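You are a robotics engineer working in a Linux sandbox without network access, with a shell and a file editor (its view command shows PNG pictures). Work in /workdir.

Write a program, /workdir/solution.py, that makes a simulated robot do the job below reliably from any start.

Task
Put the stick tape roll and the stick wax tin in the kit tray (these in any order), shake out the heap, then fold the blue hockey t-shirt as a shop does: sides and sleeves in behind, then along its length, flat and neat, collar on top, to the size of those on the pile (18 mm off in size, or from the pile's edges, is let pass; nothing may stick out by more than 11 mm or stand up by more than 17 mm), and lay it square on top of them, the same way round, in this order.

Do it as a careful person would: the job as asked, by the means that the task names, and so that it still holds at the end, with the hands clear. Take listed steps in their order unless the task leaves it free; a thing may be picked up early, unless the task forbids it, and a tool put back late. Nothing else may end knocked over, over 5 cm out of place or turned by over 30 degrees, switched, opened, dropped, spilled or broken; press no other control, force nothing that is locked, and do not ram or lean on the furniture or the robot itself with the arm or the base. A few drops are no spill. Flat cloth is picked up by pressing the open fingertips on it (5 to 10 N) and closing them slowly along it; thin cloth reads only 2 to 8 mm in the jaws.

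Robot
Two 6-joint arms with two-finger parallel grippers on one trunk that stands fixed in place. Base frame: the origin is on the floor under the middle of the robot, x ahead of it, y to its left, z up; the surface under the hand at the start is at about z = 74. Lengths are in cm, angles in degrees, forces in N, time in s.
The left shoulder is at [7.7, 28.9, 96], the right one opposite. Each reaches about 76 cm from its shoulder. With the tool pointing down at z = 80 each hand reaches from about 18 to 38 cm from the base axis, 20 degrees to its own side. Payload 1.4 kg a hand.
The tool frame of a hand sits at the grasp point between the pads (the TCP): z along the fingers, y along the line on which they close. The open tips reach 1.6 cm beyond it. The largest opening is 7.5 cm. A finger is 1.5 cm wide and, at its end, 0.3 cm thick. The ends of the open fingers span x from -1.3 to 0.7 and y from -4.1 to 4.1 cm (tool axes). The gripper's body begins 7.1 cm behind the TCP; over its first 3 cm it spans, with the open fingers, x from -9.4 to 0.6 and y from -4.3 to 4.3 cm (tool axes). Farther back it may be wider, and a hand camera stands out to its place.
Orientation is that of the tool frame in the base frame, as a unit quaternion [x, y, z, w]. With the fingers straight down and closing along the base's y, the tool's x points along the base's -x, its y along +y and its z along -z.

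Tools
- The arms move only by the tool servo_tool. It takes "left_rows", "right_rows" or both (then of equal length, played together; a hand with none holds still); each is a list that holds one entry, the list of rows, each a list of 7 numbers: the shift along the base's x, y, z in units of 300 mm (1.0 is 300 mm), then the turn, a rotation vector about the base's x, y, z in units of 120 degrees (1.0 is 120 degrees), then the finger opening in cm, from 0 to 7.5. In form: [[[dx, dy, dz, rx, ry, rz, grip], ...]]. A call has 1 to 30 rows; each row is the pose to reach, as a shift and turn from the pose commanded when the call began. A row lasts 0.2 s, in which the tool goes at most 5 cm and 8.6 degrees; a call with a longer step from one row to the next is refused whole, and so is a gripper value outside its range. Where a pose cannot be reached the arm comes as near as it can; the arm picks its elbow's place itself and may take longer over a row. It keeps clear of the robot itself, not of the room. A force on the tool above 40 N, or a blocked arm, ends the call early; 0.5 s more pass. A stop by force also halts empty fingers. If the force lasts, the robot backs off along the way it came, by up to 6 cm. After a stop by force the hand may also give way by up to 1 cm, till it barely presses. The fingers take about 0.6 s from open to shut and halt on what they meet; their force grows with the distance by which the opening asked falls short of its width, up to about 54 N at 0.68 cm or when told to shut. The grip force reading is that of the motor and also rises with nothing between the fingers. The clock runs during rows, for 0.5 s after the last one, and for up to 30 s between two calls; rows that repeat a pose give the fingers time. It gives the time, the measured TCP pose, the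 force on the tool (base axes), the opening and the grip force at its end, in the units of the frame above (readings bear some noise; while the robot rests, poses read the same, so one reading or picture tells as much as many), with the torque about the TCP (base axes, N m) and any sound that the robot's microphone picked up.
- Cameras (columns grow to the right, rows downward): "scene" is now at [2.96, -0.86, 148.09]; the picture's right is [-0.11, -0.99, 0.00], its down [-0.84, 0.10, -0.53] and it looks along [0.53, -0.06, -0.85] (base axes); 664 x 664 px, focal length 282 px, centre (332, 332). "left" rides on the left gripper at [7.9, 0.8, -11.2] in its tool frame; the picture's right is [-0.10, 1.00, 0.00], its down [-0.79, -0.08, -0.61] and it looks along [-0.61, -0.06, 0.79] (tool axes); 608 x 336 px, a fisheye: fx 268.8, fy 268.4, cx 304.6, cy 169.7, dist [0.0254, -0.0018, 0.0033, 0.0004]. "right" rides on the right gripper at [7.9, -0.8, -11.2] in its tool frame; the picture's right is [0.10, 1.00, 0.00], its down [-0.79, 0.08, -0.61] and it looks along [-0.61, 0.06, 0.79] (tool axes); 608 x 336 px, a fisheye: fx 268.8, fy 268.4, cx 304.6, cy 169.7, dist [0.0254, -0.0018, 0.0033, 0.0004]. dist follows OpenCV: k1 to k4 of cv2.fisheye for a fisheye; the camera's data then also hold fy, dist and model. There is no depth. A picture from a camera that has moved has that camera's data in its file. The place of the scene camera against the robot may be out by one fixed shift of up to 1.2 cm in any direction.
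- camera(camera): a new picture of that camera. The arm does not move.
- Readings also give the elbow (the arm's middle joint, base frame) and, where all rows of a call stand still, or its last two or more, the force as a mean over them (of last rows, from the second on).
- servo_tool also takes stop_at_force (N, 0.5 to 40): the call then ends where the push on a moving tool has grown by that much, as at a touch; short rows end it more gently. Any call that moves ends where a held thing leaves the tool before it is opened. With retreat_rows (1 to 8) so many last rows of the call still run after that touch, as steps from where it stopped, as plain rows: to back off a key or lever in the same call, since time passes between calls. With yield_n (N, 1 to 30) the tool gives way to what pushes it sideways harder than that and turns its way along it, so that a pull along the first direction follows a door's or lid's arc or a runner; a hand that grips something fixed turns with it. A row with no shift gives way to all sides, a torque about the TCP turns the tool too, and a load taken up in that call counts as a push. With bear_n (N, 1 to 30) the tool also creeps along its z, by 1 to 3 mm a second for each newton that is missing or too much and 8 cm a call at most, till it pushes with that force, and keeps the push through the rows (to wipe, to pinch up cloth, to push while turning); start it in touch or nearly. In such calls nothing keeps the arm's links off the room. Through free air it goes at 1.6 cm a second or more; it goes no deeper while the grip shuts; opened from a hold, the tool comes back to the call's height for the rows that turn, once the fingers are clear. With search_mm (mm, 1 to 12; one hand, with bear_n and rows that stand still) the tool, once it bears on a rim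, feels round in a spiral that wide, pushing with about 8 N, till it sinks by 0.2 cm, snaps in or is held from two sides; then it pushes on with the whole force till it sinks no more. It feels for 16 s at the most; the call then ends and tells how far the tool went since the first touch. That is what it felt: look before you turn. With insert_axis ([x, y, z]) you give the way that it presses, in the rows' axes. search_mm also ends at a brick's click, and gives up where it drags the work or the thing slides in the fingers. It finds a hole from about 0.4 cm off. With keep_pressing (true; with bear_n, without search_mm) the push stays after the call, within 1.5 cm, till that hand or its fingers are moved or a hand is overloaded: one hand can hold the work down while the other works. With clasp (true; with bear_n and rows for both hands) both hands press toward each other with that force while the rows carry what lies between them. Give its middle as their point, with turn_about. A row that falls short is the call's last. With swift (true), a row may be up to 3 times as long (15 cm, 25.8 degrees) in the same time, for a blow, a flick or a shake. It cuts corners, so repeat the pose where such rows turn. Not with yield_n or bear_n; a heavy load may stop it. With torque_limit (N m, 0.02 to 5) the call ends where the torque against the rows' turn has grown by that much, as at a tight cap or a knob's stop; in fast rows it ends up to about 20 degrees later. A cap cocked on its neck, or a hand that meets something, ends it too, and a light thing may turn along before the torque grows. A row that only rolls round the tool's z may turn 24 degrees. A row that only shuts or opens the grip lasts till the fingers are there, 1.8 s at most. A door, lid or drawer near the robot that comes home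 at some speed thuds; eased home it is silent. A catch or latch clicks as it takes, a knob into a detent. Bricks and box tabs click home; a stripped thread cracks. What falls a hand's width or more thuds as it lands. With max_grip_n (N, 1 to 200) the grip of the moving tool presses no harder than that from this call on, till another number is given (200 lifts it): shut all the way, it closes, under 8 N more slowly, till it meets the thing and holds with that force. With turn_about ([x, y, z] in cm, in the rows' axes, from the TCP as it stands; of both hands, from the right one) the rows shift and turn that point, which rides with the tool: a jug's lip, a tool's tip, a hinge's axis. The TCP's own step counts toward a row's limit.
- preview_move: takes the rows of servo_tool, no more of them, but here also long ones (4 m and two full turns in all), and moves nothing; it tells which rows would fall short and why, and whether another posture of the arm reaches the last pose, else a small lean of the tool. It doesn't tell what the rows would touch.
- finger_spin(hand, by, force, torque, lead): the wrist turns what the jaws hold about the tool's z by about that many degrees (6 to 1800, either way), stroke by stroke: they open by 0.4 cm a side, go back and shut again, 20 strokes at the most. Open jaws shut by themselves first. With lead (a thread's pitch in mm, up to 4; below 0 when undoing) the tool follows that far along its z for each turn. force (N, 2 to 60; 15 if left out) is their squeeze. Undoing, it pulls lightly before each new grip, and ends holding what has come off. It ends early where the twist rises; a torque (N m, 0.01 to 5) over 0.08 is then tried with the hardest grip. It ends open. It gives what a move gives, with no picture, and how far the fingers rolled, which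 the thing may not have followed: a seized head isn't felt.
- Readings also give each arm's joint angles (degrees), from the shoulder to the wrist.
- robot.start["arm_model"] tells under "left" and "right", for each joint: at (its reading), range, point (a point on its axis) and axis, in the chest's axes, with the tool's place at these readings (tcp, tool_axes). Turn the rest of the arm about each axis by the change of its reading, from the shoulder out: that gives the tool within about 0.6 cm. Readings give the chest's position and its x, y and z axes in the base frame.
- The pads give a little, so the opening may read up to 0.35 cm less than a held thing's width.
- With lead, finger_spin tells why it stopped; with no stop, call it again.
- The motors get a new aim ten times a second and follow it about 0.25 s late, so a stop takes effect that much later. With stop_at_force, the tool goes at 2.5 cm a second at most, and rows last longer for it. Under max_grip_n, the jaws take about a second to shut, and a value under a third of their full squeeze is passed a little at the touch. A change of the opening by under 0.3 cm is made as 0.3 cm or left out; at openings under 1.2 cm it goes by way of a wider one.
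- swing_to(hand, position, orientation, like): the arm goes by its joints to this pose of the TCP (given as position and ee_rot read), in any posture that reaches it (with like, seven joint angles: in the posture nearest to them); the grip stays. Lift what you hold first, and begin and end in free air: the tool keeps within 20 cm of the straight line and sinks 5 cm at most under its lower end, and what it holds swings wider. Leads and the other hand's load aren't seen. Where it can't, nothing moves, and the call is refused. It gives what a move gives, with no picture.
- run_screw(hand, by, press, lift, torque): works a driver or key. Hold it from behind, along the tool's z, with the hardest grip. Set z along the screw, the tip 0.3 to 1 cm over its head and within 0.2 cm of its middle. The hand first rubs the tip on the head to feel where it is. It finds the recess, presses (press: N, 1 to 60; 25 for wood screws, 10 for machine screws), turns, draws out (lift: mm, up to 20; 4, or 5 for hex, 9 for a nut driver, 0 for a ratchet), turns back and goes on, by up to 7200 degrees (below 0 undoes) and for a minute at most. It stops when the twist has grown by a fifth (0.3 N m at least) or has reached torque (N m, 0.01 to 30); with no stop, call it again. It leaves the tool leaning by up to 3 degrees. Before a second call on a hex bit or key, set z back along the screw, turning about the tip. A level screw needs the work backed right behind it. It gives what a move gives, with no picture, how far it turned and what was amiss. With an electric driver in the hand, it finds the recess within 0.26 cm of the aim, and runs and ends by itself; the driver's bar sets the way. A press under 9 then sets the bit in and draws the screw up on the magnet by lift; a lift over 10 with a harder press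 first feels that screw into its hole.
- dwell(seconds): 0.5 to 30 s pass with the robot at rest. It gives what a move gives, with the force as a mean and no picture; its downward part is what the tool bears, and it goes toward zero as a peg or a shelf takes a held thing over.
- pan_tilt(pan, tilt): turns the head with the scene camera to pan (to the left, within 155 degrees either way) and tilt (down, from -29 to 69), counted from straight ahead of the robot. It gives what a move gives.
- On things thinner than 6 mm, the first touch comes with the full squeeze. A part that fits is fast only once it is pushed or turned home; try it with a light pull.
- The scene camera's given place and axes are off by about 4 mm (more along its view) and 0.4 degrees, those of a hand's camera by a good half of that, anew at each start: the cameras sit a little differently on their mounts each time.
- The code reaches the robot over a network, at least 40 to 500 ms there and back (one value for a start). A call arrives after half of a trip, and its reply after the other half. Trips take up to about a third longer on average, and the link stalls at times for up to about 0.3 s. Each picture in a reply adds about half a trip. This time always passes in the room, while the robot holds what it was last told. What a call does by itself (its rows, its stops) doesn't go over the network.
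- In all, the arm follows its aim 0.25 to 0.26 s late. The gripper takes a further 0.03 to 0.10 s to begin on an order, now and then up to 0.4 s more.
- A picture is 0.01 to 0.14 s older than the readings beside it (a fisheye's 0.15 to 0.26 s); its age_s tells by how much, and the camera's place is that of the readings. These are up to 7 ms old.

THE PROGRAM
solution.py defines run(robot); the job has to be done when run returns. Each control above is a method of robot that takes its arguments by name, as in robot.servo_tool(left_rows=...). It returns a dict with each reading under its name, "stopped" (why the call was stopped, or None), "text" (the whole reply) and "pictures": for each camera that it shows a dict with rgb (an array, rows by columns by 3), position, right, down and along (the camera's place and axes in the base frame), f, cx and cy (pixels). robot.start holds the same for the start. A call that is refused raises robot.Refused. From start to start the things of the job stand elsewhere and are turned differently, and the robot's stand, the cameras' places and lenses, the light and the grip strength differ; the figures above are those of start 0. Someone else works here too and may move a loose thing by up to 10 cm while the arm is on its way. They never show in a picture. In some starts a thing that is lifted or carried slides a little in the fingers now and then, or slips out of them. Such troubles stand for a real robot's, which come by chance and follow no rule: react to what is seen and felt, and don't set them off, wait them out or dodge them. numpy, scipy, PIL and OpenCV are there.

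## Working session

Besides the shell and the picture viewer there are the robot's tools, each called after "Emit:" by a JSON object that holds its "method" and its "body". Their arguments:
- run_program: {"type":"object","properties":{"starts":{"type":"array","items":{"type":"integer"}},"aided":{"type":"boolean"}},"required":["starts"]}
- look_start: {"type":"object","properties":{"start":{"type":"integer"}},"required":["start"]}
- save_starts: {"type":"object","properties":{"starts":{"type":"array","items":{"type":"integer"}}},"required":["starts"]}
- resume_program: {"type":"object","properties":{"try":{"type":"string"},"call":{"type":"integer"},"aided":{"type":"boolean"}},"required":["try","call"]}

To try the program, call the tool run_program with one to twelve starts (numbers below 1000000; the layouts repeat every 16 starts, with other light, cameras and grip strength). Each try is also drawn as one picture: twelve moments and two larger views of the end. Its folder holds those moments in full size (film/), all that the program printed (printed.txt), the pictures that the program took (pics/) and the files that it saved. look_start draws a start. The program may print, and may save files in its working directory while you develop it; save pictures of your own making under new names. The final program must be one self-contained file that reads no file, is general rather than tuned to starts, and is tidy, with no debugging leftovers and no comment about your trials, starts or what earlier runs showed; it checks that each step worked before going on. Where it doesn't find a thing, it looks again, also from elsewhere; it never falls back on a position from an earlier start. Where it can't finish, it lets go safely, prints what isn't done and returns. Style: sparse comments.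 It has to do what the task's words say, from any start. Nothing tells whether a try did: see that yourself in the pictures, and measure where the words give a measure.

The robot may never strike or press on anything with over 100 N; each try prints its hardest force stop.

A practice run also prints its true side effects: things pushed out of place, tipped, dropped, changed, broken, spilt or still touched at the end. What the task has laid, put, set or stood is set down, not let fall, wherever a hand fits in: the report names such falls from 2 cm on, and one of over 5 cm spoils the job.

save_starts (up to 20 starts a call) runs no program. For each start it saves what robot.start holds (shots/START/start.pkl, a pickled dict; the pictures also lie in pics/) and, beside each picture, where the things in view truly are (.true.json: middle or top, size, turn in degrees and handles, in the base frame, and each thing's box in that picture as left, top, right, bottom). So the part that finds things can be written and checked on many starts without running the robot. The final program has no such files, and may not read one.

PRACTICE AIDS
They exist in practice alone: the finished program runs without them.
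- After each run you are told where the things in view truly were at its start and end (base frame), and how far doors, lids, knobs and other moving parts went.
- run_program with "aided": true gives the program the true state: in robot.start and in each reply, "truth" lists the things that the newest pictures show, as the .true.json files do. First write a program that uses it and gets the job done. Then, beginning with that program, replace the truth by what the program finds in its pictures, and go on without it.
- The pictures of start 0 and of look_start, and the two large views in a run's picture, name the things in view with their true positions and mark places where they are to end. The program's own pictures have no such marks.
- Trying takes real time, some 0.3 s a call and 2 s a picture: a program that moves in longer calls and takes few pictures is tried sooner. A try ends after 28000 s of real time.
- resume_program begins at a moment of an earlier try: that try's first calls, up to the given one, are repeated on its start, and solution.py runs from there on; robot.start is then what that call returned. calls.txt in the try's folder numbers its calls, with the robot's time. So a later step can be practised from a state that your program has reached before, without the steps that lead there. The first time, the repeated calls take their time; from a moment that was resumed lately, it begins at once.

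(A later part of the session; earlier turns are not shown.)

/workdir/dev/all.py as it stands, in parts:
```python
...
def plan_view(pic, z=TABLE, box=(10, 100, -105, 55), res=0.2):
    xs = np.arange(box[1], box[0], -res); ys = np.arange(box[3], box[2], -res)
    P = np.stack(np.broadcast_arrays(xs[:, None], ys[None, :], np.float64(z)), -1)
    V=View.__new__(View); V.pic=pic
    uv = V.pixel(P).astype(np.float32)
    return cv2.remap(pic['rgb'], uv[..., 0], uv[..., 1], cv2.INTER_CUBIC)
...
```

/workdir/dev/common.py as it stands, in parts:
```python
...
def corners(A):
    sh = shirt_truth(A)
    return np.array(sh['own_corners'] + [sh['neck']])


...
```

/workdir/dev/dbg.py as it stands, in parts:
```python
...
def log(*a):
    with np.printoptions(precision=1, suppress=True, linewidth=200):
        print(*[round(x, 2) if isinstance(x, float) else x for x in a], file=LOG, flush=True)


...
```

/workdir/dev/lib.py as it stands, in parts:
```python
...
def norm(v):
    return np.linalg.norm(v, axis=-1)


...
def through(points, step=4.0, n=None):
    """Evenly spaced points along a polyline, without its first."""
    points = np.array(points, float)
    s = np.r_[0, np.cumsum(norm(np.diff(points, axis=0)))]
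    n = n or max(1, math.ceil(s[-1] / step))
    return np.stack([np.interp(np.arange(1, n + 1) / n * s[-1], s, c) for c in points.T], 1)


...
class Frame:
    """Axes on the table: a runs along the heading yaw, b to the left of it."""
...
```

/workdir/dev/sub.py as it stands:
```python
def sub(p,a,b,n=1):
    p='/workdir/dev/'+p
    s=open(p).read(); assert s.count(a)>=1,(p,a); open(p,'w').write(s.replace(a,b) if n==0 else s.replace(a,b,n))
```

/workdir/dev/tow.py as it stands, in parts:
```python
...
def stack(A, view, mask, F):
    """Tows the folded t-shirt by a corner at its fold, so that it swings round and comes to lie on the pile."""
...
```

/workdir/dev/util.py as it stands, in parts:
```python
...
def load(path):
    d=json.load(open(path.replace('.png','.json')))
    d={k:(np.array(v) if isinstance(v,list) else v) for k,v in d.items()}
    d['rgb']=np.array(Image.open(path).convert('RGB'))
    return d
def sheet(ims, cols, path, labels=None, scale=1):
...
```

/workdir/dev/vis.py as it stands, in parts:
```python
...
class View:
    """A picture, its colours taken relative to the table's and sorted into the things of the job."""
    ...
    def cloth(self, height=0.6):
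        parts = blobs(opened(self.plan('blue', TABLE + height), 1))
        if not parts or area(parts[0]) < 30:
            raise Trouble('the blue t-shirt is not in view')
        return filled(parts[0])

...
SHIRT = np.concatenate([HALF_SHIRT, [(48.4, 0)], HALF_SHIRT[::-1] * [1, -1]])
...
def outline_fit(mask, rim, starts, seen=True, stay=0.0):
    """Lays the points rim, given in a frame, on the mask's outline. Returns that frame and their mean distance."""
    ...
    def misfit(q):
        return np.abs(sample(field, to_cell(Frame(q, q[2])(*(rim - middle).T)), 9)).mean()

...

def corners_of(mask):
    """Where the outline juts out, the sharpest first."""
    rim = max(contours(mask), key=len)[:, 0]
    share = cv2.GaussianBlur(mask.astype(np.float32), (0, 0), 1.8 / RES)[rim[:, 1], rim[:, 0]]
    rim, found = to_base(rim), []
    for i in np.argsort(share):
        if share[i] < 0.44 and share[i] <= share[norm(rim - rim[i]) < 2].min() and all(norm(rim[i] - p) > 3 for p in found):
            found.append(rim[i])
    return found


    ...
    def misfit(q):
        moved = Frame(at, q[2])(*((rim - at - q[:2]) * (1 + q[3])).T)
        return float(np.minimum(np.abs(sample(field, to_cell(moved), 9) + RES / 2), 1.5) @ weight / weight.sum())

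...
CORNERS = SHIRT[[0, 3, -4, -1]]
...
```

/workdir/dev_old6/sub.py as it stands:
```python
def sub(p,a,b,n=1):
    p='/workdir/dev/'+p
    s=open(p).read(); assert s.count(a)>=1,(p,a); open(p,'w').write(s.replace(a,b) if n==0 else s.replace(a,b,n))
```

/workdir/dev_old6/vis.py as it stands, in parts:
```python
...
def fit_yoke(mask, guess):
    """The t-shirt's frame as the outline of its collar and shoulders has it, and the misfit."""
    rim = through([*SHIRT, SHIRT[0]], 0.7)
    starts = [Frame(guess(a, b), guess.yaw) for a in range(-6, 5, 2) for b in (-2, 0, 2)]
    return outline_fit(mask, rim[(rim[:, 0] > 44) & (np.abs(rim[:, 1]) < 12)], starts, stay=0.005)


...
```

View /workdir/v/a.png

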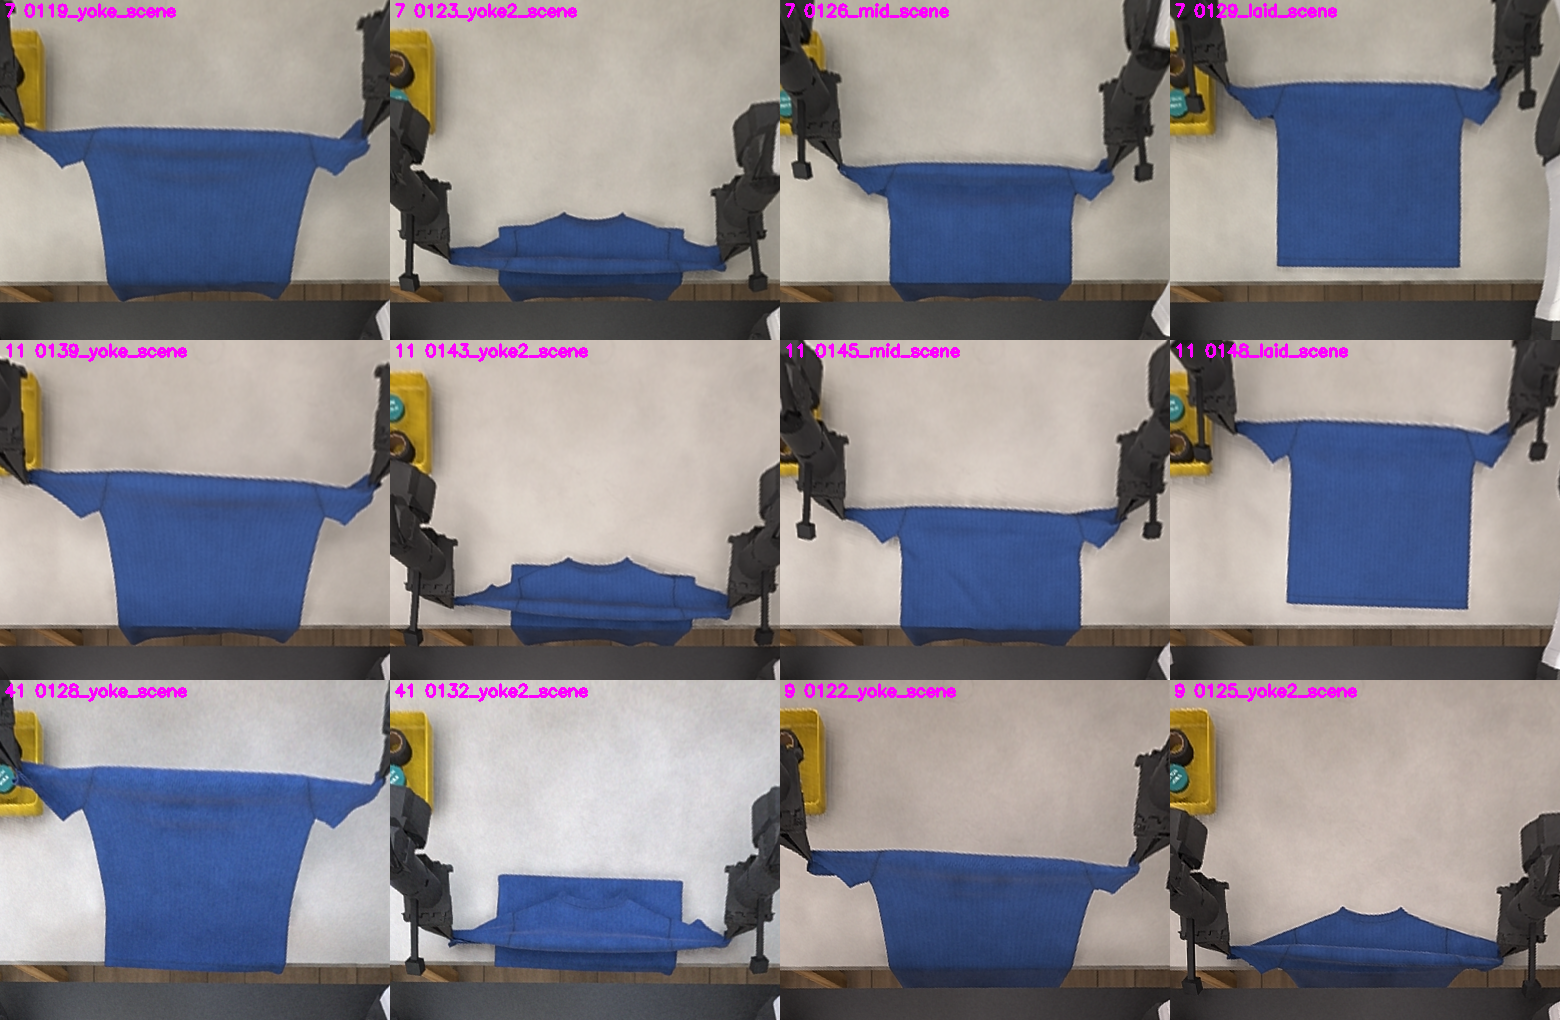

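```bash
cd /workdir/dev; python3 - <<'EOF'
from sub import sub
sub('vis.py',"def corners_of(mask):",'''def fit_yoke(mask, guess, s, seen=True):
    """The t-shirt's frame as the outline from one shoulder to the far cuff on the side s has it, and the misfit."""
    rim = through([*SHIRT, SHIRT[0]], 0.7)
    rim = rim[(rim[:, 0] > 34) & (s * rim[:, 1] > -15)]
    starts = [Frame(Frame(guess(44 + a, b), guess.yaw + turn)(-44, 0), guess.yaw + turn)
              for a in range(-6, 7, 2) for b in range(-6, 7, 2) for turn in range(-18, 19, 6)]
    return outline_fit(mask, rim, starts, seen)


def corners_of(mask):''')
EOF
cd ..; cat > /tmp/t9.py <<'EOF'
import os,re
os.environ['MODS']='lib vis things dbg'
exec(open('/workdir/dev/all.py').read())
ims=[];labs=[]
for st in (5,6,8,13,10):
    txt=open(f'/workdir/runs/024_start{st}/log.txt').read()
    fs=sorted(glob.glob(f'/workdir/runs/024_start{st}/tags/*across_scene.png'))
    for f,m in zip(fs,re.findall(r'ACROSS misfit ([\d.]+) print ([\d.]+) held \[([^\]]*)\] (\[.*\]) hands \[([^\]]*)\] \[([^\]]*)\]',txt)):
        held=np.array(m[2].split(),float).reshape(2,2); corners=eval(m[3])
        at=[next((k for k in range(4) if norm(CORNERS[k]-p)<7),None) for p in held]
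        if None in at or abs(at[0]-at[1])!=2: continue
        tiphand=1 if at[0] in (1,2) else -1
        B=np.array(corners[next(k for k in (1,2) if k not in at)][0])
        p=load(f); v=View(p); mask=v.cloth()
        yaw=tiphand*40; s=-tiphand
        guess=Frame(Frame(B,yaw)(-38.6,-s*27.4),yaw)
        F,mis=fit_yoke(mask,guess,s)
        box=(15,75,-40,40); res=0.2
        im=plan_view(p,z=74.4,box=box,res=res)
        def px(P): return np.round(np.stack([(box[3]-P[...,1])/res,(box[1]-P[...,0])/res],-1)).astype(np.int32)
        cv2.polylines(im,[px(F(*SHIRT.T))],True,(0,255,0),1)
        ims.append(im); labs.append(f'{st} {mis:.2f} yaw {F.yaw:.0f} pr {m[1]}')
sheet(ims,4,'/workdir/v/a.png',labs)
EOF
python3 /tmp/t9.py
```

```text
(no output)
```

View /workdir/v/a.png

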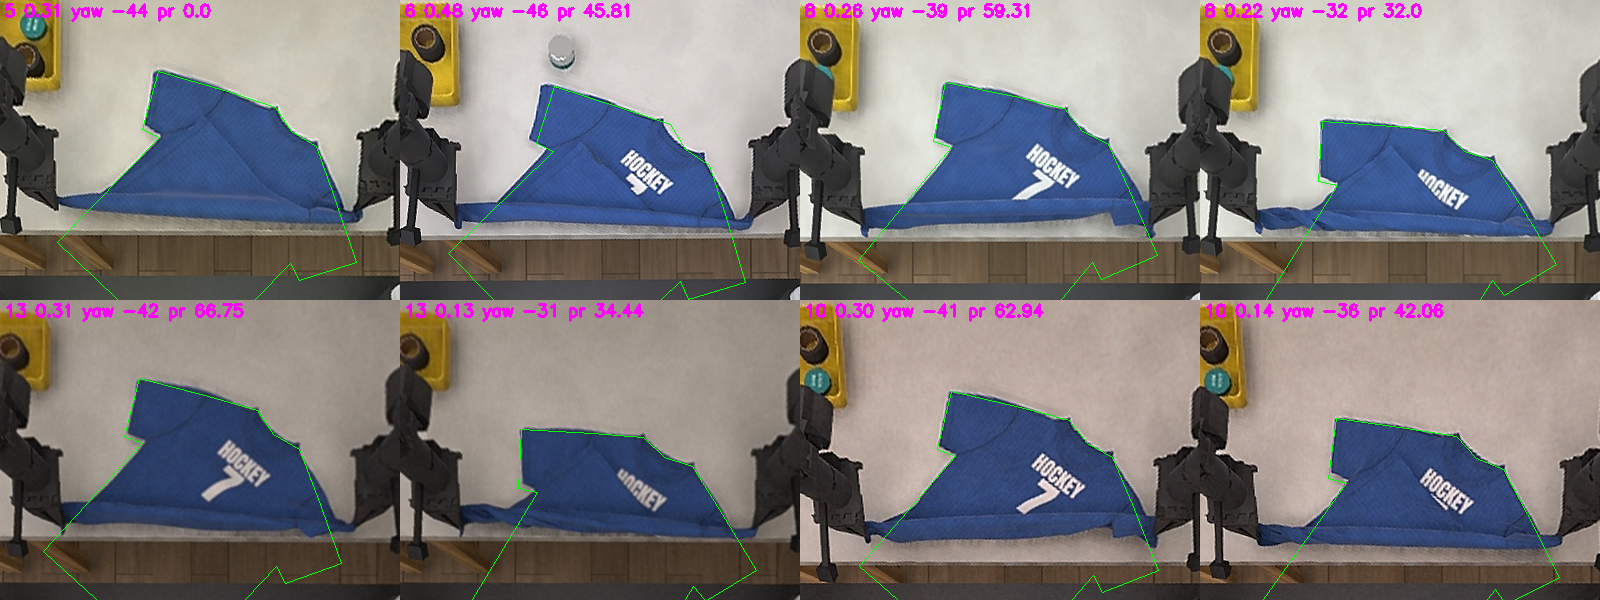

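```bash
cd /workdir/dev; wc -l *.py; cat heap.py
```

```text
    24 all.py
    84 common.py
   105 dbg.py
    32 e1.py
     6 e2.py
    30 e3.py
    46 e4.py
   212 e5.py
   243 e6.py
    23 e7.py
    20 e8.py
    19 e9.py
    15 fin.py
    29 fin2.py
    30 fitcol.py
    31 fitcol2.py
    17 fitcol3.py
    25 fitcol4.py
    37 fitcol5.py
    16 fitcol6.py
   256 fold.py
   216 heap.py
   388 lib.py
    93 main.py
     2 matplotlib_free.py
   138 mock.py
   167 moves.py
     6 o1.py
     3 o2.py
    42 probe.py
    15 probe2.py
    36 probe_old.py
    19 show.py
     3 sub.py
    10 t2.py
    13 t_things.py
     6 t_vis.py
   247 things.py
   153 tow.py
    18 util.py
    10 v1.py
     7 v2.py
   427 vis.py
  3319 total


# ---------------------------------------------------------------- shaking out

MIDLINE = -2.0
SLEEVE_SPAN = (44.0, 57.5)
SLEEVES = (1, 2)


def shake(A, hands):
    A.play({h: [(A.cmd[h][0] - 9 * k * UP, A.cmd[h][1], 0) for k in (1, 1, 0, 0, 1, 1, 0, 0, 0, 0)] for h in hands}, swift=True)
    check_hold(A, hands)


def rising(start, top):
    return [xyz((start + top) / 2, 0.25 * start[2] + 0.75 * top[2]), top]


def draw_out(A, hand, height=14):
    """Lifts the t-shirt in one hand, shakes it, and trails it over the table toward that hand's own side."""
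    top = np.array([max(A.edge + 12, 37), -17 * SIDE[hand], TABLE + 60])
    end = top + (-1, SIDE[hand] * (50 - 0.5 * (height - 14)), height - 60)
    A.park(OTHER[hand])
    carry(A, {hand: (rising(A.tip(hand), top), tool(radial(hand, top)))}, 4.5)
    shake(A, [hand])
    carry(A, {hand: (rising(top, end), tool(radial(hand, end)))}, 4.0)


def take_corner(A, hand, mask, corner, opening=3.4, thick=0.6):
    inward = inward_at(mask, corner)
    return pinch(A, hand, corner + (1.0 + 0.4 * opening) * inward, heading(inward), inward, mask, opening, thick, slack=90)


def reaches(A, hand, mask, corner):
    p = corner + 2.4 * inward_at(mask, corner)
    return p[0] > A.edge + 1 and not crowding((A.tray, A.pile), p, 3) and stance(A, hand, p, radial(hand, p), 30)[1] is not None


def take_tail(A, hand):
    """The end that the other hand has trailed is the corner of the t-shirt farthest from its hold."""
    mask, hold = A.scene().cloth(), A.felt_tip(OTHER[hand])[:2]
    corners = sorted(corners_of(mask), key=lambda p: -norm(p - hold))
    tail = next((p for p in corners[:3] if norm(p - hold) > 15 and reaches(A, hand, mask, p)), None)
    facts(A, 'streak'); log('  tail', hand, tail, np.array(corners[:3]).ravel())  # DEV
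    if tail is None:
        raise Trouble('no corner has come out')
    take_corner(A, hand, mask, tail)


def abreast(span, way):
    """Paths for hands that stay span apart. way: (x, height)."""
    return {h: ([np.array([x, MIDLINE + s * span / 2, TABLE + z]) for x, z in way], tool(0)) for h, s in SIDE.items()}


def stretch(A):
    """Raises the t-shirt between the hands, draws it taut and shakes it. Returns the hands' distance."""
    place = [(50, 44)]
    least = min(44, norm(A.felt_tip('left') - A.felt_tip('right')) - 1)
    carry(A, {h: (rising(A.tip(h), p), R) for h, ((p,), R) in abreast(least, place).items()}, 4.0)
    A.glide(abreast(62, place), 1.0, stop_at_force=9)
    span = float(norm(A.felt_tip('left') - A.felt_tip('right')))
    log('TAUT', span, bool(A.last['stopped']), A.width('left'), A.width('right'))  # DEV
    carry(A, abreast(span - 4, place))
    shake(A, SIDE)
    facts(A, 'taut', True)  # DEV
    return span


def hang_anew(A, hand, height=22):
    """One hand keeps its hold, and the other takes the corner that then hangs lowest. Returns that other hand."""
    set_down(A, [h for h in SIDE if h != hand and holds(A, h)], 44)
    draw_out(A, hand, height)
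    take_tail(A, OTHER[hand])
    return OTHER[hand]


def take_two_corners(A, mask):
    """Lifts the heap by its rim, and works from there to one corner and on to another."""
    centre = GRID[mask].mean(0)
    rim = sorted([*corners_of(mask), *to_base(max(contours(mask), key=len)[::20, 0])], key=lambda p: -norm(p - centre))
    hand, p = next(((h, p) for p in rim for h in sorted(SIDE, key=lambda h: stretch_to(h, p)) if reaches(A, h, mask, p)), (None, None))
    if hand is None:
        raise Trouble('the t-shirt is out of reach')
    take_corner(A, hand, mask, p, 4.5, 1.5)
    hang_anew(A, hand, 14)
    set_down(A, [hand], 6)
    return hang_anew(A, OTHER[hand])


def shift_for(hand, p):
    """How far the t-shirt has to be drawn toward the hand's side for it to reach p."""
    return next((d for d in range(0, 30, 2) if stretch_to(hand, p + [-0.25 * d, SIDE[hand] * d]) < 62), 30)


def next_corner(A, view):
    """The hand that is to change its hold, the place of its next corner, and whether the print is up if that is the second sleeve.

    Held by a sleeve and the opposite hem corner, the t-shirt shows its other sleeve, and which side is up."""
    mask = view.cloth()
    printed = print_area(view, mask) > 8
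    misfit, held, corners = fit_halves(mask, view.plan('seen', TABLE + 0.6), *(A.felt_tip(h)[:2] - A.offset[h] for h in SIDE))
    facts(A, 'across'); log('ACROSS misfit', misfit, 'print', print_area(view, mask), 'held', np.ravel(held), [(p.round().tolist(), round(float(c), 1)) for p, c in corners], 'hands', *(A.felt_tip(h)[:2] - A.offset[h] for h in SIDE))  # DEV
    options = []
    if misfit < 2.4:
        at = {h: next((k for k in range(4) if norm(CORNERS[k] - p) < 7), None) for h, p in zip(SIDE, held)}
        if None not in at.values() and abs(at['left'] - at['right']) == 2:
            hand = next(h for h in SIDE if (at[h] in SLEEVES) == printed)
            return hand, next(corners[k][0] for k in SLEEVES if k not in at.values()), 'print' if printed else 'back'
        for hand, kept in zip(SIDE, held[::-1]):
            for k, (p, clear) in enumerate(corners):
                j, shift = at[OTHER[hand]], shift_for(hand, p)
                if clear > 2.5 and k not in at.values() and shift <= 22:
                    worth = 0 if j is None else 100 + 10 * (k not in SLEEVES) if abs(j - k) == 2 else 50
                    options.append((worth + norm(CORNERS[k] - kept) / 10 - 0.3 * shift + 0.3 * min(clear, 10), hand, p))
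    if options:
        worth, hand, p = max(options, key=lambda o: o[0])
        return hand, p, 'diagonal' if worth > 80 else 'corner'
    p = max(corners_of(mask), key=lambda p: p[0])
    return min(SIDE, key=lambda h: stretch_to(h, p)), p, 'corner'


def change_hold(A, hand, p):
    """The hand lets go and takes the corner at p."""
    shift = min(shift_for(hand, p), 22)
    move = np.array([max(-0.25 * shift, 23 - A.tip(hand)[0]), SIDE[hand] * shift, 0])
    if shift:
        nudge(A, {h: move for h in SIDE}, 3.0)
    set_down(A, [hand])
    A.park(hand)
    mask, p = A.scene().cloth(), p + 0.7 * move[:2]
    options = [q for q in corners_of(mask)[:7] if reaches(A, hand, mask, q)]
    facts(A, 'change'); log('CHANGE', hand, 'shift', shift, p, np.ravel(options))  # DEV
    if not options:
        raise Trouble('no corner has come out')
    take_corner(A, hand, mask, min(enumerate(options), key=lambda o: norm(o[1] - p) + 0.7 * o[0])[1], 3.0, 0.4)


def hang_by_the_sleeves(A, hand):
    """Changes holds till both are at the sleeves, with the print facing away. Returns the hands' distance."""
    x, prospect = max(A.edge + 1.5, 27), None
    for _ in range(10):
        span = stretch(A)
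        if prospect == 'back' and SLEEVE_SPAN[0] < span < SLEEVE_SPAN[1]:
            return span
        prospect = None
        if span > 43:
            carry(A, abreast(span - 2, [(72, 42), (70, 34), (x + 6, 8), (x, 3.5)]), 4.0)
            hand, p, prospect = next_corner(A, A.scene())
            log('CHOICE', hand, p, prospect)  # DEV
            change_hold(A, hand, p)
        if prospect not in ('back', 'diagonal'):
            hand = hang_anew(A, hand)
    raise Trouble('the sleeves do not come out')


def way():  # DEV
    return OPT['ways'][COUNT.get('laid', 0) % len(OPT['ways'])]  # DEV


def spread(A, span):
    """Lays the yoke out ahead while the body hangs over the table's edge, then draws the body up onto its print."""
    up, far, near, slack, height, step = way()
    x, G = max(A.edge - 6, 20), Frame((max(A.edge - 2, 22.5), MIDLINE), 0)

    def low(x):
        return {h: ([np.array([x + A.offset[h][0], MIDLINE + s * (span - slack) / 2, TABLE + A.floor[h] + height])], tool(0))
                for h, s in SIDE.items()}

    carry(A, abreast(span - 2, [(x + 2, 44), (x, 38), (x, 22), (A.edge + 5, up + 2), (A.edge + far, up)]), 4.0)
    facts(A, 'yoke', True); log('WAY', way())  # DEV
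    carry(A, abreast(span - slack, [(A.edge + far - 1.5, 0.65 * up), (max(A.edge + near, 23) + 2, height + 2)]), 2.5)
    carry(A, low(max(A.edge + near, 23)), 2.5)
    facts(A, 'yoke2', True); state(A, 'left', 'yoke'); state(A, 'right', 'yoke')  # DEV
    carry(A, low(A.edge + 20), step)  # DEV
    facts(A, 'mid', True)  # DEV
    carry(A, low(G.o[0] + 38.5), step)
    facts(A, 'laid', True); state(A, 'left', 'laid'); state(A, 'right', 'laid'); COUNT['laid'] = COUNT.get('laid', 0) + 1  # DEV
    let_go(A, {h: (0, 2.2 * s) for h, s in SIDE.items()})
    return G


def sleeve_tips(A, mask, F):
    """The corners of the outline at the sleeves' tips, if both are there and within reach."""
    corners = corners_of(mask)
    tips = {h: min(corners, key=lambda p: norm(p - F(38.6, s * 27.4)), default=F.o) for h, s in SIDE.items()}
    return tips if all(norm(tips[h] - F(38.6, s * 27.4)) < 6 and reaches(A, h, mask, tips[h]) for h, s in SIDE.items()) else None


def lay_again(A, view, mask, F):
    if clear_tray(A):
        return None
    for h, tip in sleeve_tips(A, mask, F).items():
        take_corner(A, h, mask, tip, 3.0, 0.4)
    span = stretch(A)
    return spread(A, span if SLEEVE_SPAN[0] < span < SLEEVE_SPAN[1] else hang_by_the_sleeves(A, 'right'))


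def shake_out(A, view, mask, _):
    if clear_tray(A):
        return None
    return spread(A, hang_by_the_sleeves(A, take_two_corners(A, mask)))


def recover(A):
    """Gets whatever the hands still hold back onto the table."""
    holding = [h for h in SIDE if holds(A, h)]
    empty = [h for h in SIDE if h not in holding]
    if any(A.felt_tip(h)[2] > TABLE + 15 or A.felt_tip(h)[0] < A.edge for h in holding):
        empty, holding = empty + holding[1:], holding[:1]
        A.play({h: [(*A.cmd[h], 4.0)] * 2 for h in empty})
        try:
            draw_out(A, holding[0])
        except Trouble:
            pass
    set_down(A, holding)
    A.play({h: [(*A.cmd[h], 4.0)] for h in SIDE})
```

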